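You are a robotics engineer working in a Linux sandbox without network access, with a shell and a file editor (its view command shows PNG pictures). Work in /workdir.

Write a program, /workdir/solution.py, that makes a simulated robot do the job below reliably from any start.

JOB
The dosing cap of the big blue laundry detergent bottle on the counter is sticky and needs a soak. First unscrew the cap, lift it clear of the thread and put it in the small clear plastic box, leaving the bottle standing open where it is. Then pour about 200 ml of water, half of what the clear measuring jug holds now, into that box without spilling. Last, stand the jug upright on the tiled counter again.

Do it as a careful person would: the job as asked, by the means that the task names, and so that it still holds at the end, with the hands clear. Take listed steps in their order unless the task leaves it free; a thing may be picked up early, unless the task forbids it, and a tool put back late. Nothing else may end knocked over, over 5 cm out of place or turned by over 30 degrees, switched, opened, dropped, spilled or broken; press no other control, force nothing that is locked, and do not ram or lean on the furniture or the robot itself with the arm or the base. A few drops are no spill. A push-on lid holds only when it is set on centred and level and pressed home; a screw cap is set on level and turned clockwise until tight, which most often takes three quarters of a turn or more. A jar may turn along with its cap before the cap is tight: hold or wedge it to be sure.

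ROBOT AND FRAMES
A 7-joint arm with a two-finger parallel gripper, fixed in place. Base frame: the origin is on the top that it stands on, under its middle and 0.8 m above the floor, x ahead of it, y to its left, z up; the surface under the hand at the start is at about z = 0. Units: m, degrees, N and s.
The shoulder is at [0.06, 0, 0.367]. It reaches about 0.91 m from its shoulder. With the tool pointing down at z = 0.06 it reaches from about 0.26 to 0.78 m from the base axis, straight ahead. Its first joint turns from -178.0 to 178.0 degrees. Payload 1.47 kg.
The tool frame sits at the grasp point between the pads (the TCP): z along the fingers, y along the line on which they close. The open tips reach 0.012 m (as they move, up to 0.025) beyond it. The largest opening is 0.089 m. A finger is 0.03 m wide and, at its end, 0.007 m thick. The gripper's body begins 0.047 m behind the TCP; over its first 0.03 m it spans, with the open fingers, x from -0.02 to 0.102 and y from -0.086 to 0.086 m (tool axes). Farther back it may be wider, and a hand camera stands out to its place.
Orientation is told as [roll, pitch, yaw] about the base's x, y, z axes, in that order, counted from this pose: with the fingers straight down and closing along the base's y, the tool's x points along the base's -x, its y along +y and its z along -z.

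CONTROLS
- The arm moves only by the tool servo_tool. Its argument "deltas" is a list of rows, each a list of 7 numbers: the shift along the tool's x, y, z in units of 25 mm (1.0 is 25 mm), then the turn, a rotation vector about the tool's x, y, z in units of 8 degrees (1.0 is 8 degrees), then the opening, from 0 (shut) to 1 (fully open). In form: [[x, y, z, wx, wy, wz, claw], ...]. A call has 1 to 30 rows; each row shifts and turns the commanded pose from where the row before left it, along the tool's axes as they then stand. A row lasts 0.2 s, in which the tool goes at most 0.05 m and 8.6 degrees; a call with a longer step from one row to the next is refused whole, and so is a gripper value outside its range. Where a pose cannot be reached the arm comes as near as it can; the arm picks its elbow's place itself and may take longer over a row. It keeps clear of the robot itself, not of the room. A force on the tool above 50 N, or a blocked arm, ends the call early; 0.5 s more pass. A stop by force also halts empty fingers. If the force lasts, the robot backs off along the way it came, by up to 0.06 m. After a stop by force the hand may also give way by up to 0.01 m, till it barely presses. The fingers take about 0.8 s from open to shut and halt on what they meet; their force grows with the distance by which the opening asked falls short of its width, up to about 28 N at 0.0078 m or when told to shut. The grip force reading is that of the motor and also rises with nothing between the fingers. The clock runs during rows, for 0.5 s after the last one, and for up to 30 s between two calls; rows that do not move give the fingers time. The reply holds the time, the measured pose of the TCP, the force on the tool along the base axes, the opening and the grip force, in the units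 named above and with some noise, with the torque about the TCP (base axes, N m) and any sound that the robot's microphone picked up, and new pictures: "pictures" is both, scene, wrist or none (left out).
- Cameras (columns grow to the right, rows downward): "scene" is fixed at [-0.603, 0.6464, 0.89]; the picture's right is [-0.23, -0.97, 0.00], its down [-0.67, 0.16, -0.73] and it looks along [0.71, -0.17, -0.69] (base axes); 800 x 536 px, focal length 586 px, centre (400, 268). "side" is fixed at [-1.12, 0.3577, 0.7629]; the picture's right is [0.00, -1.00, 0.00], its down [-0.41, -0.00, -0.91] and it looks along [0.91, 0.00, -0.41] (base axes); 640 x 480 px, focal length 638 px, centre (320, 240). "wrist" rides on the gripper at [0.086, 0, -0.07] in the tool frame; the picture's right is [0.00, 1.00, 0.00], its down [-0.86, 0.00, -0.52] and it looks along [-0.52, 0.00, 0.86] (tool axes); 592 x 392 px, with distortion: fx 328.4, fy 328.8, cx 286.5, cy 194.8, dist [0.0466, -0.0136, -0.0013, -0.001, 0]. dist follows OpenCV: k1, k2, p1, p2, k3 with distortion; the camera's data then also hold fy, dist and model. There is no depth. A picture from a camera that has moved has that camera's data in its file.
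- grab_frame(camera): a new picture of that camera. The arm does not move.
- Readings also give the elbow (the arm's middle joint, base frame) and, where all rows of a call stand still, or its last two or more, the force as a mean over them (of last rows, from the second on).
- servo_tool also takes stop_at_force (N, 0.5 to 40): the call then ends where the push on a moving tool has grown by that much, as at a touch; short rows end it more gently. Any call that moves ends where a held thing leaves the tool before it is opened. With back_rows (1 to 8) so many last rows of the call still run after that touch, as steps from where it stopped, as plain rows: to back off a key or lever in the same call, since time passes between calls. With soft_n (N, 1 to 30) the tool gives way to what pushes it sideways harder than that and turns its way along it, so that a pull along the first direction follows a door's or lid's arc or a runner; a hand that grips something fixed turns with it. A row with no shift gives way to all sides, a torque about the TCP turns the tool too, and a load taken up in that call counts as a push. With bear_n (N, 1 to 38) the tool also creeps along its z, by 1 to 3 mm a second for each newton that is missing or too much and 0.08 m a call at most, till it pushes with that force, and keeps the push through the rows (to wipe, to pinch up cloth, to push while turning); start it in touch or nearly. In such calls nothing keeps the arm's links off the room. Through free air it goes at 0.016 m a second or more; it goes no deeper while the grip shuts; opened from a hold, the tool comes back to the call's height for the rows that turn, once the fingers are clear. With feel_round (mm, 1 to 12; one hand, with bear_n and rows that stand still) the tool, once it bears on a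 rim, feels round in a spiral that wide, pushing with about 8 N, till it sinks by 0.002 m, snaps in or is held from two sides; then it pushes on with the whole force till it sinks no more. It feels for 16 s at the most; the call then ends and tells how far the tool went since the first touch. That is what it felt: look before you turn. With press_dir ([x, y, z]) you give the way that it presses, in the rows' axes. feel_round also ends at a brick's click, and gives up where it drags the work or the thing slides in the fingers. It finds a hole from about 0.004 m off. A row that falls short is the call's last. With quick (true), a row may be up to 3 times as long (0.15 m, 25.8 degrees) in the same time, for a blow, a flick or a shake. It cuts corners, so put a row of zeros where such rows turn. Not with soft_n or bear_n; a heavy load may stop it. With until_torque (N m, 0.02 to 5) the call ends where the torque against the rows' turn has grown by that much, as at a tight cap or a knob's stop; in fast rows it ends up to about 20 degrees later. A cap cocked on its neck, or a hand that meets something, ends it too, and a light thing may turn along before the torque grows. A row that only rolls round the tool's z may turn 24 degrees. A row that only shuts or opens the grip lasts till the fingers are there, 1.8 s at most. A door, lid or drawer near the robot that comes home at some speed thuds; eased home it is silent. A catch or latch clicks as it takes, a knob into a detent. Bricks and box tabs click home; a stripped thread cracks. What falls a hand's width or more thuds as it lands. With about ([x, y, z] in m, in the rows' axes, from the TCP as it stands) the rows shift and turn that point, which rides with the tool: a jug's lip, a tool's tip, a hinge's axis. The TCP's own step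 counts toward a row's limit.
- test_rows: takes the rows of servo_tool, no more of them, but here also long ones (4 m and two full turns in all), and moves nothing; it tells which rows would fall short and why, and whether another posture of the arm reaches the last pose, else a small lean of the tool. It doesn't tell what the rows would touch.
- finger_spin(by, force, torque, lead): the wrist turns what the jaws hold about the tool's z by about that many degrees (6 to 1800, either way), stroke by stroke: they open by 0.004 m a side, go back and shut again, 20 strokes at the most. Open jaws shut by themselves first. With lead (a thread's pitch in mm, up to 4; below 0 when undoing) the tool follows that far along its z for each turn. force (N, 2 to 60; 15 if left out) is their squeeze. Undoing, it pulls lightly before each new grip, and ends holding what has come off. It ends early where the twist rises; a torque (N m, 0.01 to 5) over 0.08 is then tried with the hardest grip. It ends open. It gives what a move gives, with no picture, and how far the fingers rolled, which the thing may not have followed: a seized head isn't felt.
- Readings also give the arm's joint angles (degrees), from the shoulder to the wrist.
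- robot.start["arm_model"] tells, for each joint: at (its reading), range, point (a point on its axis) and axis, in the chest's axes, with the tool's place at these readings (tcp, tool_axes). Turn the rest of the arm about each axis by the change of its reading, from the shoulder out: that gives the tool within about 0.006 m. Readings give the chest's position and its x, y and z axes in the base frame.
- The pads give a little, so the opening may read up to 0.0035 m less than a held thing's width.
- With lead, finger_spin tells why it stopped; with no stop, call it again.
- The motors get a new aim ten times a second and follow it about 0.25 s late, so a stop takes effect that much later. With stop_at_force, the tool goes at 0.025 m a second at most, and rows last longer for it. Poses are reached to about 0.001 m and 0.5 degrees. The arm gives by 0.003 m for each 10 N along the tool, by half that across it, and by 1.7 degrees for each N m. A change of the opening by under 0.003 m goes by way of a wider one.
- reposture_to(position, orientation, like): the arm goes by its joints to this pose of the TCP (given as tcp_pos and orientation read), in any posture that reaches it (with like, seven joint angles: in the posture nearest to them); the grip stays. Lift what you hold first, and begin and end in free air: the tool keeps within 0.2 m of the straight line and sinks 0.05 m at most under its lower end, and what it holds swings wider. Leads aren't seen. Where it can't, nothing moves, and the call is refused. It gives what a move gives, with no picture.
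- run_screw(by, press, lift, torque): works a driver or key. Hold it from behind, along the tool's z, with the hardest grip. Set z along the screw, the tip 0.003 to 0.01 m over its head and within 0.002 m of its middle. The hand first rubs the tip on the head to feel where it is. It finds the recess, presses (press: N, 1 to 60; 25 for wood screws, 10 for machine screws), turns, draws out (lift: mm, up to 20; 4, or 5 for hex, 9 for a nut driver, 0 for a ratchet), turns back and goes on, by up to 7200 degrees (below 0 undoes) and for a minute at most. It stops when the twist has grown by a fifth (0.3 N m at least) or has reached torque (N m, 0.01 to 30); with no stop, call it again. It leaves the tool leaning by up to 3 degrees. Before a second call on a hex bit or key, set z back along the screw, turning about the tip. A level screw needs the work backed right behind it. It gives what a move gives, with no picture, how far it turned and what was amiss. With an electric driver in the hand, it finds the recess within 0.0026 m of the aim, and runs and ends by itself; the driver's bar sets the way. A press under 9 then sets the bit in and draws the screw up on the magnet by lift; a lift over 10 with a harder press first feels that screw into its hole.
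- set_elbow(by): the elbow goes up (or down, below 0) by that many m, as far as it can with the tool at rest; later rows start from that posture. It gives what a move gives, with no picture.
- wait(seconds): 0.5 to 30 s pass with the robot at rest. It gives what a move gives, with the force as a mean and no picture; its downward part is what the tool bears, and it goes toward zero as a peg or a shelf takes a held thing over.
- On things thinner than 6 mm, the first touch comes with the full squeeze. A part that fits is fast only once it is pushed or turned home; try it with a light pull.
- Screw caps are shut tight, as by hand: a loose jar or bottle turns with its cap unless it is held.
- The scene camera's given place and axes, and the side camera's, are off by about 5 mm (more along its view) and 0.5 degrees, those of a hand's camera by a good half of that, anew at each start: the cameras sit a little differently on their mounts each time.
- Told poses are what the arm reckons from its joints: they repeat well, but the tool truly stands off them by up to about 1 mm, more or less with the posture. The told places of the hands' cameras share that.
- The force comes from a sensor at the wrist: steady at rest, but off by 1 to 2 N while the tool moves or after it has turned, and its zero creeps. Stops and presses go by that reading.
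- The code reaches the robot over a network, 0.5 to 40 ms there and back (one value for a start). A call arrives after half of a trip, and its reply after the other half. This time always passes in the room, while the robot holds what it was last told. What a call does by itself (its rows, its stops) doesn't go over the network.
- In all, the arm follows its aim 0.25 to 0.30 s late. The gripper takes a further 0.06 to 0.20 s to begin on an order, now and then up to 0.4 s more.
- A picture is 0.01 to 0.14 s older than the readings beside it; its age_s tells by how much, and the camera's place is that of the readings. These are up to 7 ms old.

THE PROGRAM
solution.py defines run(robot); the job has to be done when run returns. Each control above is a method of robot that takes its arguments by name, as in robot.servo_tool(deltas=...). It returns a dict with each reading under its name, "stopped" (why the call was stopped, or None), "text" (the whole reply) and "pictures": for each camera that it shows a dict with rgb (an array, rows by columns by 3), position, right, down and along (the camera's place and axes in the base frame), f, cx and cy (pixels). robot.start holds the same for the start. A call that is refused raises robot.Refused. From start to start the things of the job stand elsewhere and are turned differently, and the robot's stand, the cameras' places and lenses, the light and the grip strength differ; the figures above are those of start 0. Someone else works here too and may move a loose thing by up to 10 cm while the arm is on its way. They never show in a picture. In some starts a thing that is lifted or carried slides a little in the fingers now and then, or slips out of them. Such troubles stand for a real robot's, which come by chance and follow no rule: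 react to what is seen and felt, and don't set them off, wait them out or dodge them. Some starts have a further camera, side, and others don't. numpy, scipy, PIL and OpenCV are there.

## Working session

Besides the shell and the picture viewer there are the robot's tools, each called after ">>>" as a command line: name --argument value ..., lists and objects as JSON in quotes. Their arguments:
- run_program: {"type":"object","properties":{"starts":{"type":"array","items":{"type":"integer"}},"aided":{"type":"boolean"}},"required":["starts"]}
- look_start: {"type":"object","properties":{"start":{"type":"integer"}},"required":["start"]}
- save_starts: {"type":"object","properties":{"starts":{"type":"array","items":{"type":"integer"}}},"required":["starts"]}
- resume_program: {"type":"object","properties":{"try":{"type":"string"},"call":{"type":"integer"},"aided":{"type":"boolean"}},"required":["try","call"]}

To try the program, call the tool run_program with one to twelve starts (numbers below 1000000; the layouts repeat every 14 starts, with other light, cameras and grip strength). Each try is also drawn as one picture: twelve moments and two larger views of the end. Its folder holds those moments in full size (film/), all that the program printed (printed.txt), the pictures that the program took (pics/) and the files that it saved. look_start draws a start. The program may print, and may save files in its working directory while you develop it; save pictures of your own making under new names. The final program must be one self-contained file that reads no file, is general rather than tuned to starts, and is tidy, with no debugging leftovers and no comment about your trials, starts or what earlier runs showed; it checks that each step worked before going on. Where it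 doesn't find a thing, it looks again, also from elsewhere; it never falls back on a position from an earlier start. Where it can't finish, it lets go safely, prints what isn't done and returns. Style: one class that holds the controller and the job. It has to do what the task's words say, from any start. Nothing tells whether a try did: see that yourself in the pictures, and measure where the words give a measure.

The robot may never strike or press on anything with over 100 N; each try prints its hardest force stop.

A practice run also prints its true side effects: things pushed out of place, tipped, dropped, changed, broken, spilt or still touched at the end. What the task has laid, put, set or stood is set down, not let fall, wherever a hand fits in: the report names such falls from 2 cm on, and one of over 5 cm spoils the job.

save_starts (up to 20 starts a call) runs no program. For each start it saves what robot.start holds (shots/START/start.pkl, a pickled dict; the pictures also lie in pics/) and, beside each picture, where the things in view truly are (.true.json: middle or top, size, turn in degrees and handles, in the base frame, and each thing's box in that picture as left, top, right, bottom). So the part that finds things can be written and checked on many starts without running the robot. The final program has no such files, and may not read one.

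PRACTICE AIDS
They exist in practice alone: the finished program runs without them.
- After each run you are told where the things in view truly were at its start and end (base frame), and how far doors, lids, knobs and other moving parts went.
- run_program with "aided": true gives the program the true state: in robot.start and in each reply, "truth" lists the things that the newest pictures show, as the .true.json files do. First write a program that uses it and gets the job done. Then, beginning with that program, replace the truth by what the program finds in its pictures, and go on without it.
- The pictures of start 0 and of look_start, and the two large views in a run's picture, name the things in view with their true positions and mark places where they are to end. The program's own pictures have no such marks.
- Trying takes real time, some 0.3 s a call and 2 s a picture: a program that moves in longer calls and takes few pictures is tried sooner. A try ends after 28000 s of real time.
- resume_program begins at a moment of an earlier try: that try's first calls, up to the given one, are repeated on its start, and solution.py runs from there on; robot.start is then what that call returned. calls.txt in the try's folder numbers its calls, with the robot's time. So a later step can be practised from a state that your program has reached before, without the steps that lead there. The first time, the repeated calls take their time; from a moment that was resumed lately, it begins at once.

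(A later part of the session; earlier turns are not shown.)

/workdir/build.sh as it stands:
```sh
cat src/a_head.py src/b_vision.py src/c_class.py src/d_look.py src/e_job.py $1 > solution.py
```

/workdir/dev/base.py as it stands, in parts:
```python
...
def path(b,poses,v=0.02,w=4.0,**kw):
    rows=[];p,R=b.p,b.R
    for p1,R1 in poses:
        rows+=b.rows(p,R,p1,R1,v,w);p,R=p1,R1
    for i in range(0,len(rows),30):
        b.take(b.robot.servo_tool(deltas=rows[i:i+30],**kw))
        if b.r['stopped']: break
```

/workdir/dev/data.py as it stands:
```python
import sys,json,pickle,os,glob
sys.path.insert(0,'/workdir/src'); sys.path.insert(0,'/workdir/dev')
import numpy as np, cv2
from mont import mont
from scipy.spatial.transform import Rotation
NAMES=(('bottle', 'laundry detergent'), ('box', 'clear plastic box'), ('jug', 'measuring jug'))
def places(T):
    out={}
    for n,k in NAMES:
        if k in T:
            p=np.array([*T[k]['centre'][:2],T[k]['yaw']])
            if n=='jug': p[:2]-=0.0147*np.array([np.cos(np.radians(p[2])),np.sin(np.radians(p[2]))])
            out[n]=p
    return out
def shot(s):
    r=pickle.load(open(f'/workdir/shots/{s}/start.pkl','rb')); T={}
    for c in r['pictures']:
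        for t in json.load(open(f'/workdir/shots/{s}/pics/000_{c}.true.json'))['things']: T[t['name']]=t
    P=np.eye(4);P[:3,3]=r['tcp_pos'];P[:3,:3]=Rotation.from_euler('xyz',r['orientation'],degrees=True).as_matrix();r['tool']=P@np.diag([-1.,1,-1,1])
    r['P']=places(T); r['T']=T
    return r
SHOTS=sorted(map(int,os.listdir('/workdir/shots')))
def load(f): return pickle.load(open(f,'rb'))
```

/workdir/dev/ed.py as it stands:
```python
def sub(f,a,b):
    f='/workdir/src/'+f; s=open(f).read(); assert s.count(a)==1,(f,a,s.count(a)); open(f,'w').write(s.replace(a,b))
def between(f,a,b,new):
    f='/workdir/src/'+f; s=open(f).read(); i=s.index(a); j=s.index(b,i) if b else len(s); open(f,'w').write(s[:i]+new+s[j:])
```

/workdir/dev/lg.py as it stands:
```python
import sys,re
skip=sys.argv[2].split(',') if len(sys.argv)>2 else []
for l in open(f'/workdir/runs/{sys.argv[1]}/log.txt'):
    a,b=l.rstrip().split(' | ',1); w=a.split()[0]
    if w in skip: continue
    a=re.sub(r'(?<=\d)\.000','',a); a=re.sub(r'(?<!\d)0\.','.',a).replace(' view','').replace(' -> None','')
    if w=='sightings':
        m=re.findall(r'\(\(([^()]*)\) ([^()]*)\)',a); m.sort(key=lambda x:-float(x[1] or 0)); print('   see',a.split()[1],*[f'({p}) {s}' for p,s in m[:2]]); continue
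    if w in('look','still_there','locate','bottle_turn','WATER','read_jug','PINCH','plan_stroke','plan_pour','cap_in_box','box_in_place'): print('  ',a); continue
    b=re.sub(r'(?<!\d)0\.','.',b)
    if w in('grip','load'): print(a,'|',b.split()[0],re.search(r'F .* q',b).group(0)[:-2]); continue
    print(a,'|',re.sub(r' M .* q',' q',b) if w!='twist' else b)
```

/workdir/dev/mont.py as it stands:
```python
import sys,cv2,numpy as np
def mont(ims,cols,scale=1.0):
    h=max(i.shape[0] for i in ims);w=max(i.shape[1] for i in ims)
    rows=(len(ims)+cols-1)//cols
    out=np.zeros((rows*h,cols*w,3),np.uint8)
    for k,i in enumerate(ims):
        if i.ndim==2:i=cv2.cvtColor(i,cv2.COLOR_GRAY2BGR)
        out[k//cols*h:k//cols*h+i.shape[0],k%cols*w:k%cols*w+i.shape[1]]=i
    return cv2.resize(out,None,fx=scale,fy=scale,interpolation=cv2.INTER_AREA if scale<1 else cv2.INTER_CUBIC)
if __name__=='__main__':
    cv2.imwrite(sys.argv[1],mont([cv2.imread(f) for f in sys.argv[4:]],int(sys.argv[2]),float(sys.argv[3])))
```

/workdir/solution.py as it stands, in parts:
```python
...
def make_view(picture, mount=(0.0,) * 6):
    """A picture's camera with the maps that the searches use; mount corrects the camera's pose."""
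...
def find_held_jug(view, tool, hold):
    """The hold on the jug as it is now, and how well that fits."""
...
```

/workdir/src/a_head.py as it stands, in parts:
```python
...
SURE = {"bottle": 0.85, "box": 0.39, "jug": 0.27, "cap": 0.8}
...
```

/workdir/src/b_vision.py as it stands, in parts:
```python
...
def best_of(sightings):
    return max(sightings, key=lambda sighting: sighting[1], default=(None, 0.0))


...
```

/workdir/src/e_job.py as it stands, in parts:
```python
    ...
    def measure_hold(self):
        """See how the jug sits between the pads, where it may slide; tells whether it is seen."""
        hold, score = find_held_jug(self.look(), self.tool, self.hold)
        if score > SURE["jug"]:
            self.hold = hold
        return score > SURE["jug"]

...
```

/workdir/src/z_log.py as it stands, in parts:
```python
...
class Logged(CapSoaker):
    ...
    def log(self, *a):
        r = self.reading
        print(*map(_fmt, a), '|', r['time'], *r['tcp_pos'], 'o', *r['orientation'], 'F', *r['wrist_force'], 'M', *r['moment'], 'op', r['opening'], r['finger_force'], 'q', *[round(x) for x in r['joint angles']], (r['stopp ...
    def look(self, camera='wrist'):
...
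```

View /workdir/pics/p1.png

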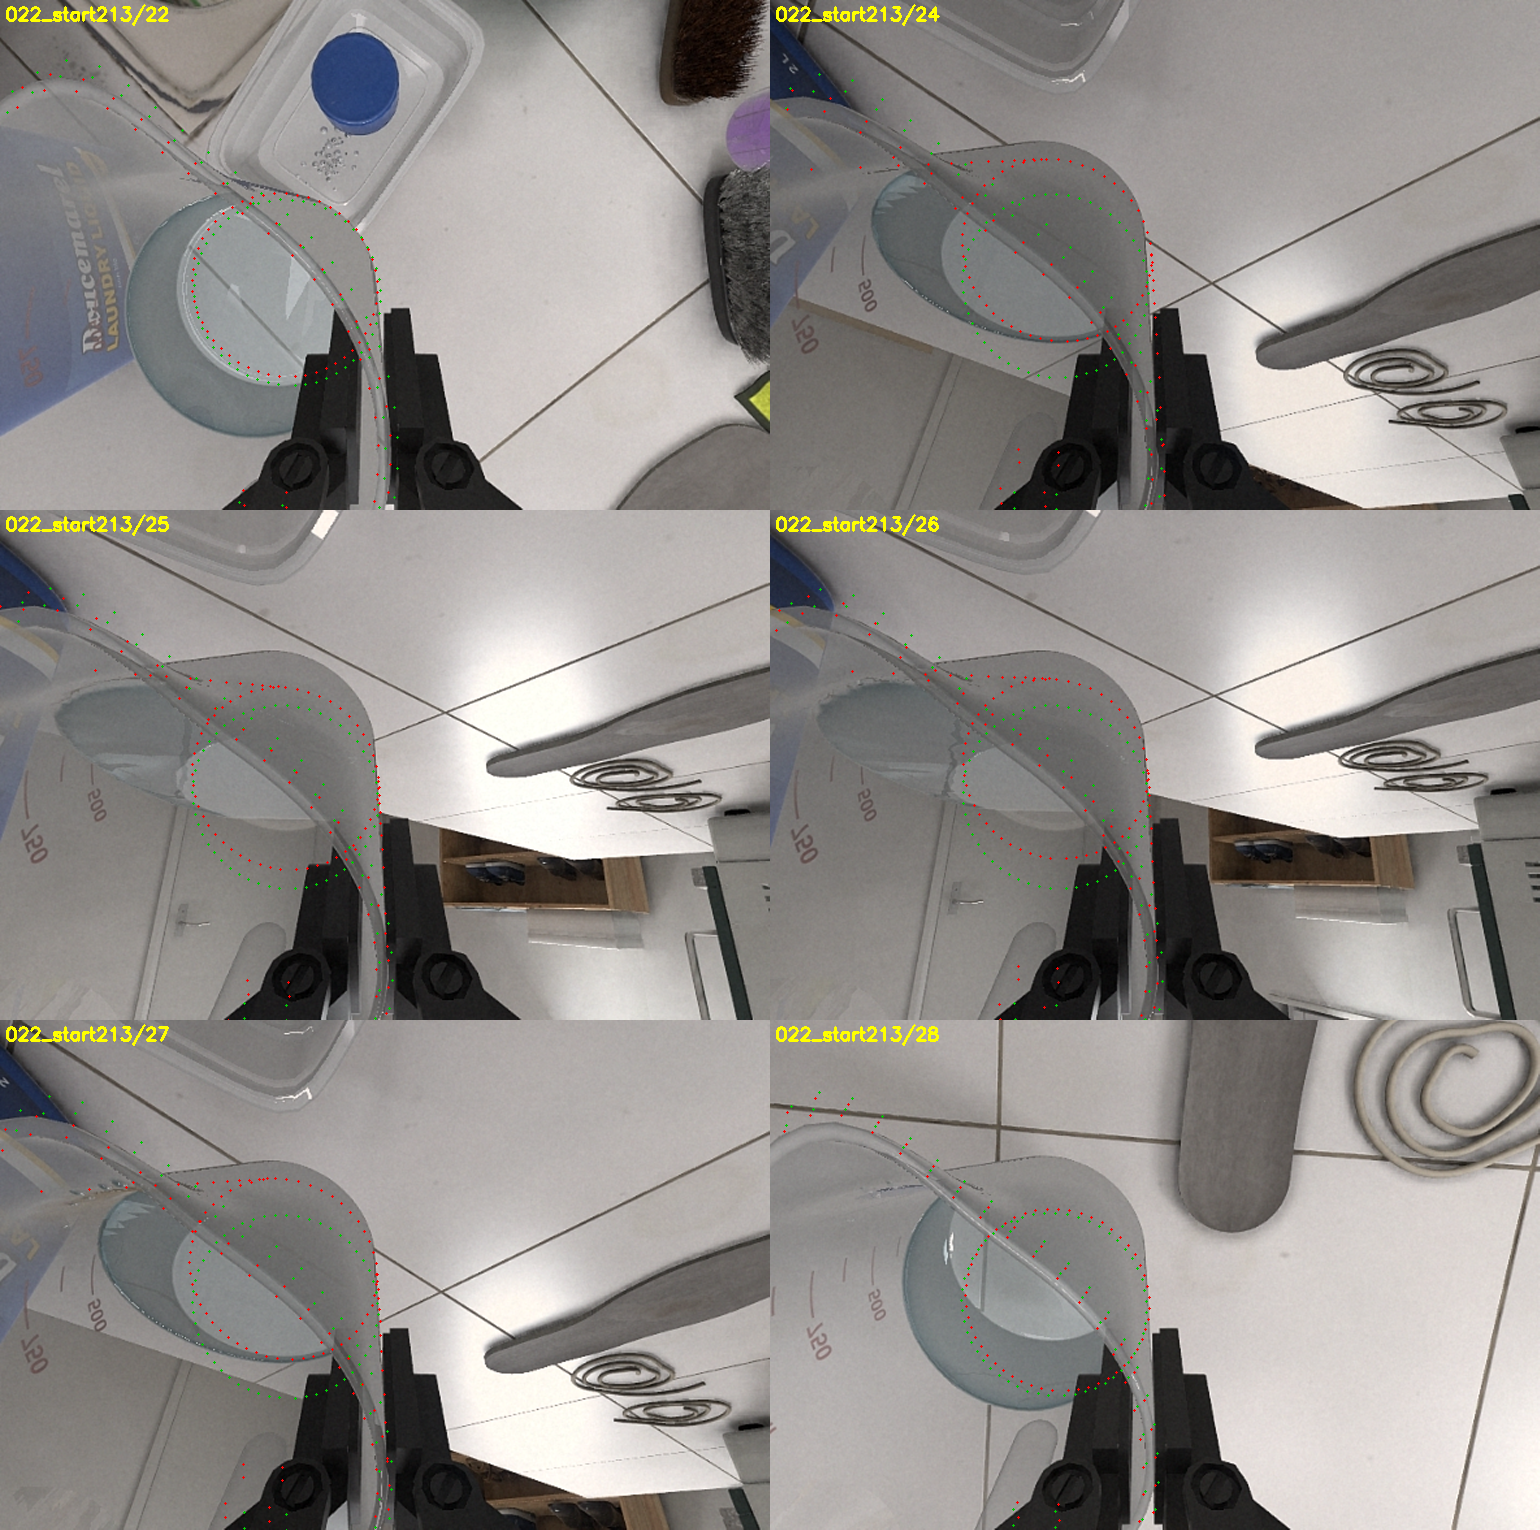

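```bash
cd /workdir/dev && cat > h3.py <<'E'
from data import *
import time
sys.path.insert(0,'/workdir')
from solution import *
cases=[('022_start213',n,(92.086,.1157,22.8,0,0,-90)) for n in (24,25,26,27,28)]+[('022_start215',int(f[-8:-6]),(88,.117,0,0,0,-90)) for f in sorted(glob.glob('../runs/022_start215/*.pinch'))[2:5]]
for r,n,h in cases:
    d=load(f'../runs/{r}/{n}_wrist.pkl'); v=make_view(d['pic'],d['mount']); out=f'{r} {n}'
    t=time.time()
    for dh,dl in ((0,0),(.005,-13),(.005,13),(.017,0),(.01,-26),(.01,26)):
        f,s=find_held_jug(v,d['tool'],np.add(h,(0,dh,dl,0,0,0))); out+=f' | {s:.2f} {f[0]:.0f} {f[1]*1000:.0f} {f[2]:.1f}'
    print(out,f'{time.time()-t:.1f}s')
E
python h3.py; cd ..; python dev/lg.py 022_start220 look,sightings | cut -c1-150 | grep -v "^twist\|^grip" | head -90
```

```text
022_start213 24 | 0.24 94 116 18.8 | 0.52 95 120 10.4 | 0.20 90 121 36.0 | 0.18 92 132 22.7 | 0.17 95 132 -1.4 | 0.15 91 124 48.6 9.9s
022_start213 25 | 0.25 93 119 18.2 | 0.46 94 121 10.2 | 0.17 91 123 36.3 | 0.19 85 132 19.5 | 0.19 93 126 5.8 | 0.15 93 126 48.8 9.6s
022_start213 26 | 0.25 92 118 16.6 | 0.45 94 121 10.1 | 0.17 91 121 36.3 | 0.19 87 133 16.9 | 0.20 94 126 5.0 | 0.14 93 124 48.8 10.1s
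022_start213 27 | 0.26 95 117 13.8 | 0.49 95 121 10.2 | 0.20 94 121 34.7 | 0.22 86 132 13.8 | 0.18 94 125 5.2 | 0.16 91 125 47.6 10.1s
022_start213 28 | 0.25 93 121 16.4 | 0.51 96 125 9.5 | 0.17 92 121 35.2 | 0.24 94 125 15.0 | 0.23 94 126 5.7 | 0.15 92 125 47.8 10.0s
022_start215 26 | 0.36 88 118 -0.5 | 0.14 89 129 -10.8 | 0.20 88 124 5.7 | 0.23 81 120 -0.1 | 0.09 88 126 -25.5 | 0.16 87 129 26.1 14.6s
022_start215 27 | 0.31 85 117 -0.5 | 0.13 88 126 -4.5 | 0.18 89 122 8.0 | 0.17 88 134 1.4 | 0.10 88 128 -26.1 | 0.16 88 129 24.8 14.6s
022_start215 28 | 0.38 88 118 -0.5 | 0.16 88 127 -7.5 | 0.20 88 123 13.7 | 0.29 88 127 -0.1 | 0.09 88 121 -26.2 | 0.15 87 128 25.9 13.0s
follow (T(.179 .032 .400)) .040 8 -> True | 10.4 .179 .032 .4002 o -3.0 -20.4 -161.4 F -.1 .1 -.1 q 7 -54 4 144 2 110 -9
reposture (13.844 10.288 0 89.226 -.002 60.488 .008) | 14.2 .6531 .1454 .46 o .1 19.8 -166.3 F .2 -.5 .5 q 10 10 4 89 -1 61 1
follow (T(.653 .146 .460)) .040 8 -> True | 15.4 .6525 .1467 .46 o -.2 20.2 -165.9 F .4 -.4 .0 q 10 10 4 90 0 60 0
   locate box ->
reposture (43.019 12.116 0 91.740 -.003 46.144 .008) | 18.2 .5375 .4457 .4602 o .2 30.0 -136.8 F .1 .1 -.5 q 42 12 1 92 0 46 0
follow (T(.538 .445 .460)) .040 8 -> True | 19.4 .5377 .4455 .46 o .1 30.0 -136.9 F .0 -.2 -.2 q 42 12 1 92 0 46 0
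   locate bottle ->
follow (T(.514 .448 .460)) .040 8 -> True | 26.8 .5139 .4475 .4598 o -.1 30.0 -135.8 F .5 -.4 .4 q 43 9 2 96 0 45 1
reposture (15.881 6.330 0 94.240 -.002 59.434 .008) | 34.4 .6286 .1595 .4602 o .0 20.2 -164.5 F .2 -.6 .0 q 17 6 -1 95 0 59 0
follow (T(.629 .162 .460)) .040 8 -> True | 36.4 .6291 .1616 .4601 o .4 19.8 -163.6 F .4 -.4 .3 q 17 7 -1 94 0 60 0
reposture (-4.787 -28.765 0 122.629 18.317 110.146 -141.155) | 45.4 .2875 .0625 .4594 o .0 29.8 -40.9 F .3 .2 -.4 q -3 -29 -1 123 18 110 -140
follow (T(.288 .062 .460)) .040 8 -> True | 46.6 .2879 .0624 .4604 o .0 30.3 -40.9 F .3 -.2 -.7 q -3 -29 -1 122 18 110 -140
   locate jug ->
   plan_stroke -> (20 -57 57)
reposture (44.591 28.615 0 73.029 -.003 58.353 .008) | 52.8 .5535 .4865 .3994 o .2 19.7 -135.2 F -.1 -.2 .0 q 44 29 1 73 -1 59 0
follow (T(.554 .487 .388)) .040 8 -> True | 54.0 .5543 .4869 .3883 o -.3 20.3 -135.8 F .3 -.5 .0 q 44 28 1 75 0 56 0
   still_there bottle -> True
follow (T(.559 .518 .336)) .040 8 -> True | 57.0 .5601 .518 .3375 o -.3 19.9 167.3 F .1 -.5 -.1 q 58 49 -14 48 -7 74 64
   still_there bottle -> True
follow (T(.565 .517 .317)) .020 8 -> True | 58.6 .5655 .5171 .3176 o -.2 19.8 167.4 F .6 -.6 .0 q 58 50 -14 50 -7 71 64
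follow (T(.580 .513 .275)) (stop_at_force 6) -> True | 61.0 .5805 .5141 .2751 o -.3 19.8 167.4 F -.3 .1 .6 q 56 52 -14 53 -7 66 64
   bottle_turn -> -2
follow (T(.580 .513 .275)) .040 8 -> True | 75.8 .5796 .5126 .2738 o .1 19.8 167.8 F -.3 .4 .4 q 56 52 -13 54 -8 66 64
   bottle_turn -> -2
follow (T(.580 .513 .276)) .040 8 -> True | 82.0 .5795 .5127 .2761 o .5 20.0 -78.5 F -2.6 -.4 1.1 q 27 53 25 55 -3 64 -59
follow (T(.580 .513 .275)) .040 8 -> True | 87.9 .5811 .5131 .2744 o .0 19.9 167.6 F -.8 .5 .2 q 56 52 -12 53 -8 66 64
follow (T(.580 .513 .276)) .040 8 -> True | 93.6 .5786 .5148 .2787 o -.3 20.5 -78.7 F 1.7 4.5 3.1 q 27 54 27 53 -4 66 -59
follow (T(.580 .513 .275)) .040 8 -> True | 99.2 .5798 .5133 .275 o -.3 20.2 167.5 F -.4 .3 .4 q 56 51 -12 54 -9 65 65
follow (T(.580 .513 .276)) .040 8 -> True | 105.0 .5795 .5135 .2767 o .3 20.2 -78.3 F -1.6 2.4 -.3 q 26 53 27 54 -4 65 -59
follow (T(.580 .513 .331)) (stop_at_force 5) -> True | 107.8 .5791 .5129 .3316 o .3 19.9 -78.4 F -.2 .7 .0 q 29 54 27 44 -5 75 -58
follow (T(.558 .492 .400)) .040 8 -> True | 109.2 .5561 .4912 .4005 o .5 20.0 -78.4 F -.3 -.1 .6 q 26 44 28 50 -3 78 -57
reposture (4.591 11.675 0 95.111 17.888 61.879 -59.304) | 111.7 .6406 .1036 .3998 o .0 19.9 -122.8 F .3 .0 .2 q 4 12 1 95 18 62 -59
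follow (T(.640 .102 .222)) .040 8 -> True | 114.5 .6406 .1018 .2227 o -.1 20.3 -123.3 F -.1 .6 -.1 q 3 22 4 111 24 37 -69
   still_there box -> True
follow (T(.678 .161 .114)) .040 8 -> True | 116.7 .6785 .1603 .1147 o -.1 20.4 -123.4 F -.1 .1 .0 q 7 41 6 100 24 27 -66
follow (T(.678 .161 .022)) (stop_at_force 3) -> False | 120.9 .6783 .1602 .0349 o -.1 20.4 -123.3 F .4 -.3 1.4 q 6 52 7 96 27 20 -71 stopped in row 3:
follow (T(.678 .161 .144)) .020 8 -> True | 124.0 .677 .1613 .1439 o .0 20.0 -122.9 F .4 -.3 .3 q 8 38 4 100 24 30 -65
follow (T(.623 .161 .280)) .040 8 -> True | 127.4 .6231 .1616 .2801 o .2 19.9 -163.9 F .7 -.3 .6 q 31 13 -16 116 6 31 -4
   locate box .280 ->
   cap_in_box -> (-.001 -.020)
   cap_in_box -> (-.001 -.020)
follow (T(.623 .162 .400)) .040 8 -> True | 129.8 .6231 .1634 .3999 o .5 19.7 -163.8 F .4 .0 .7 q 31 6 -16 104 2 50 -1
reposture (44.637 10.780 0 93.494 -.003 45.727 .008) | 130.9 .5199 .4545 .4599 o .0 29.7 -135.3 F .5 .4 .6 q 45 11 0 93 0 46 0
follow (T(.520 .454 .460)) .040 8 -> True | 132.1 .5201 .454 .46 o -.2 30.4 -135.5 F .5 -.1 .1 q 45 10 0 94 0 45 0
   locate bottle ->
reposture (-6.123 -43.948 0 142.796 22.724 100.870 -130.225) | 137.4 .246 .0799 .4001 o .1 30.2 -55.6 F .3 .0 .1 q -5 -44 -1 143 22 100 -130
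follow (T(.246 .080 .280)) .040 8 -> True | 139.2 .246 .0791 .28 o -.2 29.9 -55.6 F .4 -.1 -.1 q -5 -40 1 160 24 81 -137
   locate jug .280 ->
follow (T(.260 .099 .240)) .040 8 -> True | 142.3 .2602 .0983 .2403 o .1 29.8 -35.6 F .7 .4 .2 q 3 -25 4 156 22 73 -150
   still_there jug -> True
   WATER (400.481 .049)
   read_jug -> 400.481
   plan_pour (view) -> ((72 .113 25 0 0 -90) (T(.573 .248 .110)) 135)
follow (T(.253 .192 .194)) .040 8 -> True | 152.1 .2525 .1917 .194 o -4.7 24.7 -14.3 F .3 .3 -.1 q 16 -10 18 150 20 61 -147
   still_there jug -> True
follow (T(.245 .194 .181)) .015 8 -> True | 155.1 .2443 .1933 .1802 o -4.6 24.7 -13.9 F .6 .2 -.5 q 16 -8 19 152 21 58 -147
follow (T(.217 .195 .122)) (stop_at_force 4) -> True | 158.3 .2165 .1946 .1215 o -4.6 24.7 -13.9 F -.1 -.2 .3 q 19 0 21 157 24 45 -148
load -> -.190 | 159.4 F -.3 -.4 .3 M .05 -.06 -.03 op .0336 .0
follow (T(.217 .195 .147)) .005 8 -> True | 162.7 .2172 .1948 .147 o -4.6 24.9 -13.7 F -.4 .0 -5.5 q 18 -6 21 157 24 51 -148
load -> 5.260 | 163.8 F -.3 .1 -5.3 M .27 -.12 .01 op .0072 28.0
follow (T(.217 .195 .452)) .006 8 -> True | 175.6 .2177 .1956 .4512 o -4.6 24.9 -13.7 F -.2 -.1 -5.1 q 17 -30 13 123 20 108 -138
follow (T(.522 .227 .232)) .020 5 -> True | 188.9 .5223 .2265 .2319 o -4.5 24.9 115.2 F -.1 -.7 -4.2 q -76 -57 98 115 38 56 71
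   PINCH .485 (72.800 112.925 24.876 -1.350 -.559 -91.955) tilt .721
   still_there box -> True
   box_in_place -> True
follow (T(.530 .222 .189)) .010 3 -> True | 194.9 .5303 .2219 .1884 o 10.4 -14.5 115.7 F -.7 -.3 -4.6 q -112 -47 118 99 52 80 52
   PINCH .486 (75.805 113.745 24.761 -1.595 -.503 -91.507) tilt 41.502
follow (T(.536 .215 .180)) .010 1.500 -> True | 198.9 .5366 .2145 .1791 o 10.6 -23.2 118.0 F .0 -.4 -4.5 q -121 -48 123 95 55 86 45
load -> 4.370 | 200.0 F -.3 -.2 -4.3 M -.35 -.06 -.01 op .0072 28.2
follow (T(.545 .206 .174)) .010 .400 -> True | 207.5 .5452 .2059 .1737 o 14.9 -34.7 116.1 F -.5 -.1 -3.7 q -134 -53 129 85 59 98 42
load 3 -> 3.530 | 211.0 F -.6 -.5 -3.4 M -.27 -.13 -.05 op .0072 28.1
   PINCH .461 (76.106 113.548 24.649 -1.846 -.594 -91.011) tilt 61.786
follow (T(.548 .203 .177)) .010 .400 -> True | 215.4 .5474 .2035 .1765 o 15.3 -37.5 116.1 F -.7 -.3 -3.0 q -137 -54 130 83 60 100 42
load 5 -> 2.880 | 220.9 F -.8 -.4 -2.8 M -.25 -.17 -.06 op .0072 27.5
   PINCH .446 (75.867 113.432 24.234 -1.110 -1.276 -90.494) tilt 64.022
follow (T(.547 .203 .177)) .010 .400 -> True | 224.2 .5476 .2027 .177 o 15.6 -38.1 116.4 F -.4 -.7 -2.8 q -138 -54 131 82 60 101 41
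load 5 -> 2.570 | 229.7 F -.6 -.4 -2.4 M -.25 -.16 -.04 op .0072 28.0
   PINCH .436 (75.305 113.639 24.091 -1.386 -1.168 -90.070) tilt 64.550
follow (T(.533 .218 .183)) .010 3 -> True | 233.8 .5325 .2181 .1834 o 9.1 -19.5 119.7 F -.8 -.4 -2.5 q -117 -46 121 98 53 82 46
   PINCH .489 (75.888 113.624 24.702 -1.781 -.585 -91.011) tilt 45.825
follow (T(.526 .226 .233)) .010 3 -> True | 239.7 .5258 .2259 .2327 o -3.4 24.6 118.6 F -.3 -.4 -2.4 q -76 -55 99 115 38 55 68
follow (T(.213 .194 .453)) .020 5 -> True | 253.9 .2136 .1937 .4526 o -3.9 24.8 -10.5 F -.5 .1 -3.1 q 18 -30 13 123 19 108 -140
follow (T(.213 .194 .158)) .010 8 -> True | 261.4 .2128 .1938 .1575 o -3.9 24.8 -10.5 F -.4 .0 -3.0 q 20 -9 20 157 24 53 -149
   PINCH .499 (73.780 111.781 24.998 -2.330 -1.275 -89.817) tilt .877
follow (T(.215 .193 .136)) .005 2 -> True | 265.1 .2145 .1931 .1353 o -3.2 24.9 -11.1 F -.5 -.2 -2.9 q 19 -4 20 158 25 48 -151
follow (T(.215 .193 .101)) .003 (stop_at_force 4) -> False | 267.0 .2148 .1927 .1221 o -3.2 24.9 -11.2 F .3 -.3 -3.1 q 19 -1 20 158 25 44 -151 stopped
follow (T(.249 .191 .195)) .020 8 -> True | 270.1 .2492 .1905 .1944 o -2.9 25.2 -11.1 F .1 .1 -.2 q 17 -10 17 151 21 61 -150
follow (T(.245 .082 .280)) .040 8 -> True | 273.9 .2446 .0813 .2794 o .0 30.3 -54.6 F -.2 .2 .1 q -1 -40 -2 160 22 80 -136
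   locate jug .280 ->
follow (T(.259 .102 .240)) .040 8 -> True | 277.3 .2596 .1016 .2392 o .2 30.1 -35.1 F .0 -.2 -.3 q 7 -24 0 156 21 73 -148
```

```bash
cd /workdir/dev && python - <<'E'
from ed import *
sub('e_job.py','''        hold, score = find_held_jug(self.look(), self.tool, self.hold)
        if score > SURE["jug"]:
''','''        view, found = self.look(), []
        for height, lean in ((0, 0), (0.005, -13), (0.017, 0), (0.005, 13), (0.01, -26)):
            found.append(find_held_jug(view, self.tool, np.add(self.hold, (0, height, lean, 0, 0, 0))))
            hold, score = best_of(found)
            if score > 1.25 * SURE["jug"]:
                break
        if score > SURE["jug"]:
''')
E
cat > ../src/z_fake.py <<'E'

# pretend that things were moved: the belief is shifted instead
_rng = None
def _nudge(self, name, tag):
    if tag in self.__dict__.setdefault('_done', set()): return
    self._done.add(tag)
    a = _rng.uniform(0, 6.283); d = _rng.uniform(.04, .10)
    self.places[name] = self.places[name] + (d * np.cos(a), d * np.sin(a), _rng.uniform(-15, 15))
    self.log('NUDGE', name, tag, d, np.degrees(a)); print('nudge', name, tag, round(d, 3), round(np.degrees(a)))
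class Fake(Logged):
    def reach_cap(self):
        if self.mode[0]: _nudge(self, 'bottle', 'a')
        return Logged.reach_cap(self)
    def set_cap_down(self, lean):
        if self.mode[1]: _nudge(self, 'box', 'b')
        return Logged.set_cap_down(self, lean)
    def take_jug(self):
        if self.mode[2] == 1: _nudge(self, 'jug', 'c')
        if self.mode[2] == 2: _nudge(self, 'box', 'd')
        return Logged.take_jug(self)
def run(robot):
    global _rng
    _rng = np.random.default_rng(int(robot.start['pictures']['scene']['rgb'].sum()))
    a = Fake(robot); a.file = open('log.txt', 'w'); a.mode = (1, 1, _rng.integers(1, 3))
    a.run()
E
cd .. && sh build.sh "src/z_log.py src/z_fake.py" && python -c "import solution"
```

```text
(no output)
```

>>> run_program --starts '[0,1,3,5,6,7,11,12]'

```text
start 0: the program ran to its end; ended at 32 s after 19 calls; force stops 0; side effects: none; picture: runs/023_start0/film.png
truly, at the start (base frame, m): laundry detergent middle [0.08, 0.755, 0.142], turned 124.0 degrees; lid middle [0.08, 0.755, 0.267], turned 124.0 degrees; clear plastic box middle [0.297, 0.586, 0.03], turned -78.0 degrees; measuring jug middle [0.169, 0.389, 0.073], turned -78.0 degrees; tiled counter top [0.24, 0.25, 0.0], turned -90.0 degrees; bottle cap middle [0.504, 0.376, 0.229], turned -140.0 degrees; bottle cap middle [0.592, 0.417, 0.319], turned -125.0 degrees; shoe soap bottle middle [0.504, 0.376, 0.117], turned -140.0 degrees
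truly, at the end (base frame, m): laundry detergent middle [0.08, 0.755, 0.142], turned 124.0 degrees; lid middle [0.08, 0.755, 0.267], turned 124.0 degrees; clear plastic box middle [0.297, 0.586, 0.03], turned -78.0 degrees; measuring jug middle [0.169, 0.389, 0.073], turned -78.0 degrees; tiled counter top [0.24, 0.25, 0.0], turned -90.0 degrees; spray head middle [0.419, 0.883, 0.305], turned to 0.0 degrees (shut -25.0, open 30.0); clear lid middle [0.296, 0.591, 0.003], turned -78.0 degrees
truly, parts that move: spray head turns from -25 (shut) to 30 (open) degrees: 0 at the start, 0 to 0 on the way, 0 at the end; tap gooseneck turns from -20 (shut) to 15 (open) degrees: 0 at the start, 0 to 0 on the way, 0 at the end
nudge bottle a 0.073 290
Stopped: a move ended early (out of reach). Not done: unscrew the cap, put the cap in the box, pour the water, stand the jug on the counter.

start 1: the program ran to its end; ended at 247 s after 120 calls; force stops 0; side effects: none; picture: runs/023_start1/film.png
truly, at the start (base frame, m): laundry detergent middle [0.669, 0.053, 0.142], turned 139.0 degrees; lid middle [0.669, 0.053, 0.267], turned 139.0 degrees; clear plastic box middle [0.437, -0.297, 0.03], turned -168.0 degrees; measuring jug middle [0.209, -0.229, 0.073], turned 30.0 degrees; tiled counter top [0.1, -0.24, 0.0], turned -180.0 degrees; bottle cap middle [0.226, -0.504, 0.229], turned 130.0 degrees; bottle cap middle [0.267, -0.592, 0.319], turned 145.0 degrees; spray head middle [0.733, -0.419, 0.305], turned to 0.0 degrees (shut -25.0, open 30.0); clear lid middle [0.441, -0.296, 0.003], turned -168.0 degrees
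truly, at the end (base frame, m): laundry detergent middle [0.668, 0.055, 0.142], turned 141.0 degrees; lid middle [0.441, -0.314, 0.028], turned 120.0 degrees; clear plastic box middle [0.437, -0.298, 0.03], turned -168.0 degrees; measuring jug middle [0.209, -0.229, 0.073], turned 30.0 degrees; tiled counter top [0.1, -0.24, 0.0], turned -180.0 degrees; bottle cap middle [0.226, -0.504, 0.229], turned 130.0 degrees; bottle cap middle [0.267, -0.592, 0.319], turned 145.0 degrees; shoe soap bottle middle [0.226, -0.504, 0.117], turned 130.0 degrees
truly, parts that move: spray head turns from -25 (shut) to 30 (open) degrees: 0 at the start, 0 to 0 on the way, 0 at the end; tap gooseneck turns from -20 (shut) to 15 (open) degrees: 0 at the start, 0 to 0 on the way, 0 at the end; tap lever turns from 0 (shut) to 90 (open) degrees: 0 at the start, 0 to 0 on the way, 0 at the end; right insole toe turns from -75 (shut) to 75 (open) degrees: -0 at the start, -0 to -0 on the way, -0 at the end; right insole heel turns from -75 (shut) to 75 (open) degrees: 0 at the start, 0 to 0 on the way, 0 at the end; tap spout turns from -70 (shut) to 70 (open) degrees: 0 at the start, 0 to 0 on the way, 0 at the end
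nudge bottle a 0.058 187
nudge box b 0.066 222
nudge jug c 0.08 55
Done: the cap soaks in about 198 ml and the jug stands again.

start 3: the program ran to its end; ended at 33 s after 20 calls; force stops 0; side effects: none; picture: runs/023_start3/film.png
truly, at the start (base frame, m): laundry detergent middle [0.259, 0.137, 0.142], turned 141.0 degrees; lid middle [0.259, 0.137, 0.267], turned 141.0 degrees; clear plastic box middle [0.313, 0.347, 0.03], turned 12.0 degrees; measuring jug middle [0.628, 0.082, 0.073], turned -87.0 degrees; tiled counter top [0.65, 0.29, 0.0], turned 0.0 degrees
truly, at the end (base frame, m): laundry detergent middle [0.259, 0.137, 0.142], turned 141.0 degrees; lid middle [0.259, 0.137, 0.267], turned 141.0 degrees; clear plastic box middle [0.313, 0.347, 0.03], turned 12.0 degrees; measuring jug middle [0.628, 0.082, 0.073], turned -87.0 degrees; tiled counter top [0.65, 0.29, 0.0], turned 0.0 degrees
truly, parts that move: spray head turns from -25 (shut) to 30 (open) degrees: 0 at the start, 0 to 0 on the way, 0 at the end; tap gooseneck turns from -20 (shut) to 15 (open) degrees: 0 at the start, 0 to 0 on the way, 0 at the end
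nudge bottle a 0.056 220
Stopped: the cap is out of reach. Not done: unscrew the cap, put the cap in the box, pour the water, stand the jug on the counter.

start 5: the program ran to its end; ended at 387 s after 177 calls; force stops 0; side effects: none; picture: runs/023_start5/film.png
truly, at the start (base frame, m): laundry detergent middle [0.133, 0.345, 0.142], turned 59.0 degrees; lid middle [0.133, 0.345, 0.267], turned 59.0 degrees; clear plastic box middle [0.347, 0.186, 0.03], turned -78.0 degrees; measuring jug middle [0.089, -0.228, 0.073], turned 108.0 degrees; tiled counter top [0.29, -0.15, 0.0], turned -90.0 degrees; spray switch middle [0.449, 0.487, 0.325], turned to -0.0 degrees (shut 0.0, open 22.0); spray head middle [0.469, 0.483, 0.305], turned to 0.0 degrees (shut -25.0, open 30.0); tap gooseneck middle [0.567, 0.494, 0.404], turned to 0.0 degrees (shut -20.0, open 15.0)
truly, at the end (base frame, m): laundry detergent middle [0.133, 0.345, 0.142], turned 60.0 degrees; lid middle [0.365, 0.191, 0.028], turned -130.0 degrees; clear plastic box middle [0.348, 0.186, 0.03], turned -78.0 degrees; measuring jug middle [0.09, -0.228, 0.073], turned 111.0 degrees; tiled counter top [0.29, -0.15, 0.0], turned -90.0 degrees; right insole heel middle [0.181, -0.219, 0.003], turned to 0.0 degrees (shut -75.0, open 75.0); shoelace middle [0.233, -0.341, 0.002]
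truly, parts that move: spray switch turns from 0 (shut) to 22 (open) degrees: -0 at the start, -0 to -0 on the way, -0 at the end; spray head turns from -25 (shut) to 30 (open) degrees: 0 at the start, 0 to 0 on the way, 0 at the end; tap gooseneck turns from -20 (shut) to 15 (open) degrees: 0 at the start, 0 to 0 on the way, 0 at the end; tap spout turns from -70 (shut) to 70 (open) degrees: 0 at the start, 0 to 0 on the way, 0 at the end; tile cleaner bottle trigger turns from 0 (shut) to 20 (open) degrees: -0 at the start, -0 to -0 on the way, -0 at the end; right insole toe turns from -75 (shut) to 75 (open) degrees: -0 at the start, -0 to -0 on the way, -0 at the end; tap lever turns from 0 (shut) to 90 (open) degrees: 0 at the start, 0 to 0 on the way, 0 at the end; right insole heel turns from -75 (shut) to 75 (open) degrees: 0 at the start, 0 to 0 on the way, 0 at the end
nudge bottle a 0.09 283
nudge box b 0.078 225
nudge box d 0.094 142
Done: the cap soaks in about 202 ml and the jug stands again.

start 6: the program ran to its end; ended at 463 s after 226 calls; force stops 0; side effects: none; picture: runs/023_start6/film.png
truly, at the start (base frame, m): laundry detergent middle [0.012, -0.219, 0.142], turned 144.0 degrees; lid middle [0.012, -0.219, 0.267], turned 144.0 degrees; clear plastic box middle [0.347, -0.314, 0.03], turned -78.0 degrees; measuring jug middle [0.036, -0.62, 0.073], turned 32.0 degrees; tiled counter top [0.29, -0.65, 0.0], turned -90.0 degrees; spray head middle [0.469, -0.017, 0.305], turned to 0.0 degrees (shut -25.0, open 30.0); bottle cap middle [0.554, -0.524, 0.229], turned -140.0 degrees; bottle cap middle [0.642, -0.483, 0.319], turned -125.0 degrees; tap gooseneck middle [0.566, -0.006, 0.404], turned to 0.0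 degrees (shut -20.0, open 15.0)
truly, at the end (base frame, m): laundry detergent middle [0.011, -0.22, 0.142], turned 147.0 degrees; lid middle [0.364, -0.308, 0.028], turned 148.0 degrees; clear plastic box middle [0.348, -0.314, 0.03], turned -78.0 degrees; measuring jug middle [0.037, -0.625, 0.073], turned 24.0 degrees; tiled counter top [0.29, -0.65, 0.0], turned -90.0 degrees; right insole heel middle [0.181, -0.719, 0.003], turned to 0.0 degrees (shut -75.0, open 75.0)
truly, parts that move: spray head turns from -25 (shut) to 30 (open) degrees: 0 at the start, 0 to 0 on the way, 0 at the end; tap gooseneck turns from -20 (shut) to 15 (open) degrees: 0 at the start, 0 to 0 on the way, 0 at the end; spray switch turns from 0 (shut) to 22 (open) degrees: -0 at the start, -0 to -0 on the way, -0 at the end; right insole toe turns from -75 (shut) to 75 (open) degrees: -0 at the start, -0 to -0 on the way, -0 at the end; tap lever turns from 0 (shut) to 90 (open) degrees: 0 at the start, 0 to 0 on the way, 0 at the end; tap spout turns from -70 (shut) to 70 (open) degrees: 0 at the start, 0 to 0 on the way, 0 at the end; right insole heel turns from -75 (shut) to 75 (open) degrees: 0 at the start, 0 to 0 on the way, 0 at the end
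nudge bottle a 0.086 332
nudge box b 0.048 259
nudge box d 0.073 210
Done: the cap soaks in about 216 ml and the jug stands again.

start 7: the program ran to its end; ended at 29 s after 17 calls; force stops 0; side effects: none; picture: runs/023_start7/film.png
truly, at the start (base frame, m): laundry detergent middle [-0.002, 0.526, 0.142], turned 64.0 degrees; lid middle [-0.002, 0.526, 0.267], turned 64.0 degrees; clear plastic box middle [0.347, 0.286, 0.03], turned -78.0 degrees; measuring jug middle [0.269, 0.113, 0.073], turned -11.0 degrees; tiled counter top [0.29, -0.05, 0.0], turned -90.0 degrees; spray switch middle [0.449, 0.587, 0.325], turned to -0.0 degrees (shut 0.0, open 22.0); spray head middle [0.469, 0.583, 0.305], turned to 0.0 degrees (shut -25.0, open 30.0); tap gooseneck middle [0.567, 0.594, 0.404], turned to 0.0 degrees (shut -20.0, open 15.0); tap spout middle [0.66, 0.605, 0.303], turned to 0.0 degrees (shut -70.0, open 70.0)
truly, at the end (base frame, m): laundry detergent middle [-0.002, 0.526, 0.142], turned 64.0 degrees; lid middle [-0.002, 0.526, 0.267], turned 64.0 degrees; clear plastic box middle [0.347, 0.286, 0.03], turned -78.0 degrees; measuring jug middle [0.269, 0.113, 0.073], turned -11.0 degrees; tiled counter top [0.29, -0.05, 0.0], turned -90.0 degrees; bottle cap middle [0.642, 0.117, 0.319], turned -125.0 degrees; bottle cap middle [0.554, 0.076, 0.229], turned -140.0 degrees
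truly, parts that move: spray switch turns from 0 (shut) to 22 (open) degrees: -0 at the start, -0 to -0 on the way, -0 at the end; spray head turns from -25 (shut) to 30 (open) degrees: 0 at the start, 0 to 0 on the way, 0 at the end; tap gooseneck turns from -20 (shut) to 15 (open) degrees: 0 at the start, 0 to 0 on the way, 0 at the end; tap spout turns from -70 (shut) to 70 (open) degrees: 0 at the start, 0 to 0 on the way, 0 at the end
nudge bottle a 0.051 265
Stopped: the cap is out of reach. Not done: unscrew the cap, put the cap in the box, pour the water, stand the jug on the counter.

start 11: the program ran to its end; ended at 308 s after 160 calls; force stops 0; side effects: none; picture: runs/023_start11/film.png
truly, at the start (base frame, m): laundry detergent middle [0.553, -0.039, 0.142], turned -96.0 degrees; lid middle [0.553, -0.039, 0.267], turned -96.0 degrees; clear plastic box middle [0.436, -0.297, 0.03], turned -168.0 degrees; measuring jug middle [0.204, -0.251, 0.073], turned 171.0 degrees; tiled counter top [0.1, -0.24, 0.0], turned 180.0 degrees
truly, at the end (base frame, m): laundry detergent middle [0.553, -0.039, 0.142], turned -95.0 degrees; lid middle [0.44, -0.318, 0.028], turned -92.0 degrees; clear plastic box middle [0.437, -0.298, 0.03], turned -168.0 degrees; measuring jug middle [0.208, -0.249, 0.073], turned 171.0 degrees; tiled counter top [0.1, -0.24, 0.0], turned 180.0 degrees; bottle cap middle [0.226, -0.504, 0.229], turned 130.0 degrees; bottle cap middle [0.267, -0.592, 0.319], turned 145.0 degrees; shoe soap bottle middle [0.226, -0.504, 0.117], turned 130.0 degrees; clear lid middle [0.441, -0.296, 0.002], turned -168.0 degrees
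truly, parts that move: spray switch turns from 0 (shut) to 22 (open) degrees: -0 at the start, -0 to -0 on the way, -0 at the end; spray head turns from -25 (shut) to 30 (open) degrees: 0 at the start, 0 to 0 on the way, 0 at the end; tap gooseneck turns from -20 (shut) to 15 (open) degrees: 0 at the start, 0 to 0 on the way, 0 at the end; right insole toe turns from -75 (shut) to 75 (open) degrees: -0 at the start, -0 to -0 on the way, -0 at the end; right insole heel turns from -75 (shut) to 75 (open) degrees: 0 at the start, 0 to 0 on the way, 0 at the end; tile cleaner bottle trigger turns from 0 (shut) to 20 (open) degrees: -0 at the start, -0 to -0 on the way, -0 at the end; tap lever turns from 0 (shut) to 90 (open) degrees: 0 at the start, 0 to 0 on the way, 0 at the end
nudge bottle a 0.062 31
nudge box b 0.077 93
nudge box d 0.055 295
Done: the cap soaks in about 186 ml and the jug stands again.

start 12: the program ran to its end; ended at 299 s after 149 calls; force stops 0; side effects: none; picture: runs/023_start12/film.png
truly, at the start (base frame, m): laundry detergent middle [0.497, 0.038, 0.142], turned -171.0 degrees; lid middle [0.497, 0.038, 0.267], turned -171.0 degrees; clear plastic box middle [0.313, 0.347, 0.03], turned 12.0 degrees; measuring jug middle [0.461, 0.173, 0.073], turned 1.0 degrees; tiled counter top [0.65, 0.29, 0.0], turned 0.0 degrees
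truly, at the end (base frame, m): laundry detergent middle [0.498, 0.039, 0.142], turned -167.0 degrees; lid middle [0.308, 0.366, 0.028], turned 175.0 degrees; clear plastic box middle [0.314, 0.347, 0.03], turned 12.0 degrees; measuring jug middle [0.463, 0.171, 0.073], turned -6.0 degrees; tiled counter top [0.65, 0.29, 0.0], turned 0.0 degrees; bottle cap middle [0.524, 0.554, 0.229], turned -50.0 degrees; clear lid middle [0.309, 0.346, 0.002], turned 12.0 degrees
truly, parts that move: spray head turns from -25 (shut) to 30 (open) degrees: 0 at the start, 0 to 0 on the way, 0 at the end; tap gooseneck turns from -20 (shut) to 15 (open) degrees: 0 at the start, 0 to 0 on the way, 0 at the end; right insole heel turns from -75 (shut) to 75 (open) degrees: 0 at the start, 0 to 0 on the way, 0 at the end; tap spout turns from -70 (shut) to 70 (open) degrees: 0 at the start, 0 to 0 on the way, 0 at the end; tap lever turns from 0 (shut) to 90 (open) degrees: 0 at the start, 0 to 0 on the way, 0 at the end; right insole toe turns from -75 (shut) to 75 (open) degrees: -0 at the start, -0 to -0 on the way, -0 at the end
nudge bottle a 0.092 266
nudge box b 0.081 200
nudge box d 0.087 7
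Done: the cap soaks in about 198 ml and the jug stands again.
```

```bash
cd /workdir && python dev/lg.py 023_start0 look | tail -8 | cut -c1-220; tail -4 runs/023_start0/calls.txt | cut -c1-400; echo; python dev/lg.py 023_start6 look,sightings,twist,grip,follow,reposture | cut -c1-110; cat dev/plan_test.py
```

```text
   see jug (.166 .403 -76.500) .312 (.204 .092 -38.250) .152
   locate jug ->
NUDGE bottle a .073 290.214 | 22.9 .174 .4431 .4602 o -.1 10.0 -104.7 F .9 .9 .6 q 70 -12 4 111 1 71 -1
   plan_stroke -> (0 -105 105)
reposture (86.281 37.850 0 51.608 -.001 90.534 .008) | 28.9 .1018 .638 .4001 o .1 -.2 -93.8 F .9 .8 .7 q 85 38 2 51 -1 91 1
follow (T(.104 .683 .395)) .040 8 -> False | 30.1 .1025 .6624 .3968 o .0 .1 -93.9 F .9 .7 .2 q 86 55 2 22 -2 103 1
grip .114 -> .089 | 30.9 F 1.0 1.0 .4 M -.16 .16 .0 op .0888 .0
follow (T(.102 .662 .467)) .020 -> False | 31.8 .1023 .6604 .4013 o .0 .2 -93.9 F .9 .9 .3 q 86 55 2 22 -2 103 1
16 28.9 s reposture_to
17 30.1 s servo_tool
18 30.9 s servo_tool
19 31.8 s servo_tool

   locate box ->
   locate bottle ->
   locate jug ->
NUDGE bottle a .086 332.467 | 26.3 .0281 -.5949 .4602 o .0 20.0 86.9 F -1.0 2.4 .2 q -90 7 -3 93 0 60 0
   plan_stroke -> (0 -105 105)
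   still_there bottle -> False
   locate bottle ->
   plan_stroke -> (0 -105 105)
   still_there bottle -> True
   still_there bottle -> True
   bottle_turn -> 4
   bottle_turn -> 4
NUDGE box b .048 259.321 | 91.1 .0121 -.2205 .333 o -.1 .2 -177.1 F .1 .0 -.3 q -95 -53 -6 156 -5 77 -100
   still_there box -> False
   locate box ->
   still_there box -> True
   locate box .280 ->
   cap_in_box -> (.003 -.018)
   cap_in_box -> (.003 -.018)
   locate bottle ->
   locate jug .280 ->
   still_there jug -> True
   read_jug -> 395.964
NUDGE box d .073 209.870 | 178.6 .025 -.5841 .2404 o .0 19.9 86.7 F .0 -.2 .6 q -92 16 -1 119 1 25 0
   plan_pour (view) -> ((-92 .113 25 0 0 90) (T(.292 -.276 .110)) 60)
   still_there jug -> True
load -> -.040 | 194.4 F .1 .2 .0 M -.02 .01 .0 op .0336 .1
load -> 5.560 | 199.3 F -.1 .1 -5.5 M -.28 -.16 .0 op .0072 27.7
   PINCH .518 (-92.267 112.411 25.420 -.655 -.622 89.315) tilt .898
   still_there box -> False
   box_in_place -> False
   PINCH .547 (-92.588 113.500 25.225 -1.183 -.668 89.662) tilt .202
   locate jug .280 ->
   still_there jug -> True
   read_jug -> 396.538
   locate box ->
   plan_pour (view) -> ((-92 .113 25 0 0 90) (T(.337 -.237 .110)) 75)
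   still_there jug -> True
load -> -.030 | 261.3 F .1 .2 .0 M -.02 .02 .01 op .0336 .1
load -> 5.850 | 265.8 F -.2 .0 -6.0 M -.28 -.14 .0 op .0072 27.8
   PINCH .519 (-93.415 113.493 25.281 -.330 -.870 89.214) tilt .722
   still_there box -> True
   box_in_place -> True
   PINCH .457 (-93.520 113.837 26.308 -.224 -1.997 90.775) tilt 42.766
load -> 6.710 | 286.7 F -.1 1.7 -6.6 M -.5 -.23 -.02 op .0072 27.6
load 3 -> 6.220 | 297.7 F -.4 1.7 -6.0 M -.37 -.23 -.05 op .0072 28.0
   PINCH .399 (-94.640 112.847 26.413 -.148 -1.836 91.216) tilt 61.267
load 5 -> 5.700 | 307.9 F -.4 1.4 -5.5 M -.26 -.21 -.05 op .0072 27.9
   PINCH .394 (-94.127 111.864 26.444 .187 -1.984 90.503) tilt 64.468
   PINCH .465 (-94.338 112.801 26.197 -.149 -1.994 90.718) tilt 44.488
   PINCH .548 (-94.235 115.477 25.106 -1.603 -.839 89.770) tilt 2.180
   locate jug .280 ->
   still_there jug -> True
   read_jug -> 224.951
   locate box ->
   plan_pour (view) -> ((-92 .113 25 0 0 90) (T(.335 -.237 .110)) 75)
   still_there jug -> True
load -> -.040 | 369.7 F -.2 -.3 .0 M .04 -.03 -.02 op .0336 .0
load -> 3.890 | 374.3 F -.2 -.3 -4.0 M -.15 -.11 -.02 op .0072 28.1
   PINCH .498 (-92.822 112.205 24.868 -.700 -.784 89.209) tilt .842
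   still_there box -> True
   box_in_place -> True
   PINCH .460 (-94.649 112.668 26.090 -.111 -1.574 90.518) tilt 43.485
load -> 4.640 | 395.0 F -.6 1.2 -4.6 M -.35 -.22 -.05 op .0072 28.4
load 3 -> 5.240 | 406.5 F -.1 1.4 -5.2 M -.29 -.16 -.04 op .0072 27.4
   PINCH .397 (-94.615 111.113 25.894 -.018 -1.625 91.083) tilt 62.496
load 5 -> 5.290 | 416.2 F -.2 1.0 -5.0 M -.22 -.16 -.03 op .0072 27.6
   PINCH .371 (-95.030 111.087 24.726 -.552 -.687 90.008) tilt 64.703
load 5 -> 5.170 | 425.7 F -.4 1.1 -5.1 M -.18 -.18 -.06 op .0072 27.8
   PINCH .380 (-94.704 111.156 24.511 -.705 -.763 90.443) tilt 65.562
   PINCH .459 (-96.044 111.527 25.196 .737 -1.999 90.357) tilt 46.282
   PINCH .541 (-96.145 112.597 24.321 -1.065 -.819 90.572) tilt .963
   locate jug .280 ->
   still_there jug -> True
   read_jug -> 179.970
from data import *
sys.path.insert(0,'/workdir')
from solution import *
import time
from multiprocessing import Pool
class R:
    def __init__(s,r): s.start=r
def one(s):
    r=shot(s); a=CapSoaker(R(r)); a.places=dict(r['P'])
    if len(a.places)<3: return f'{s} missing'
    box=standing(a.places['box']); end=np.sign((box[:2,3]-a.shoulder[:2])@box[:2,1]); a.free_end=-end*box[:2,1]
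    t=time.process_time(); st=a.plan_stroke(); t1=time.process_time()
    v=make_view(r['pictures']['scene'])
    try: hold,route,yaw=a.plan_pour([v]); pinch=pinch_poses(hold)
    except RuntimeError as e: return f'{s} {e}'
    around=bearing(pinch[:3,3]); 
    lean=np.degrees(np.arccos(-pinch[2,2])); cam=transform(pinch,(0.086,0,-.07))
    sw=np.sum(wrap(np.diff([bearing(p[:3,0]) for p in route])))
    return f'{s} L{s%14} stroke {list(map(int,st))} around {around:.0f} lean {lean:.0f} camx {cam[0]-pinch[0,3]:.2f} h {route[6][2,3]:.2f} yaw-box {wrap(yaw-bearing(a.free_end)):.0f} swing {sw:.0f} clutter {a.clutter(yaw,[v]):.2f} t {t1-t:.1f} {time.process_time()-t1:.1f}'
if __name__=='__main__':
    cv2.setNumThreads(1)
    with Pool(2) as p: print(*p.map(one,range(14)),sep='\n')
```

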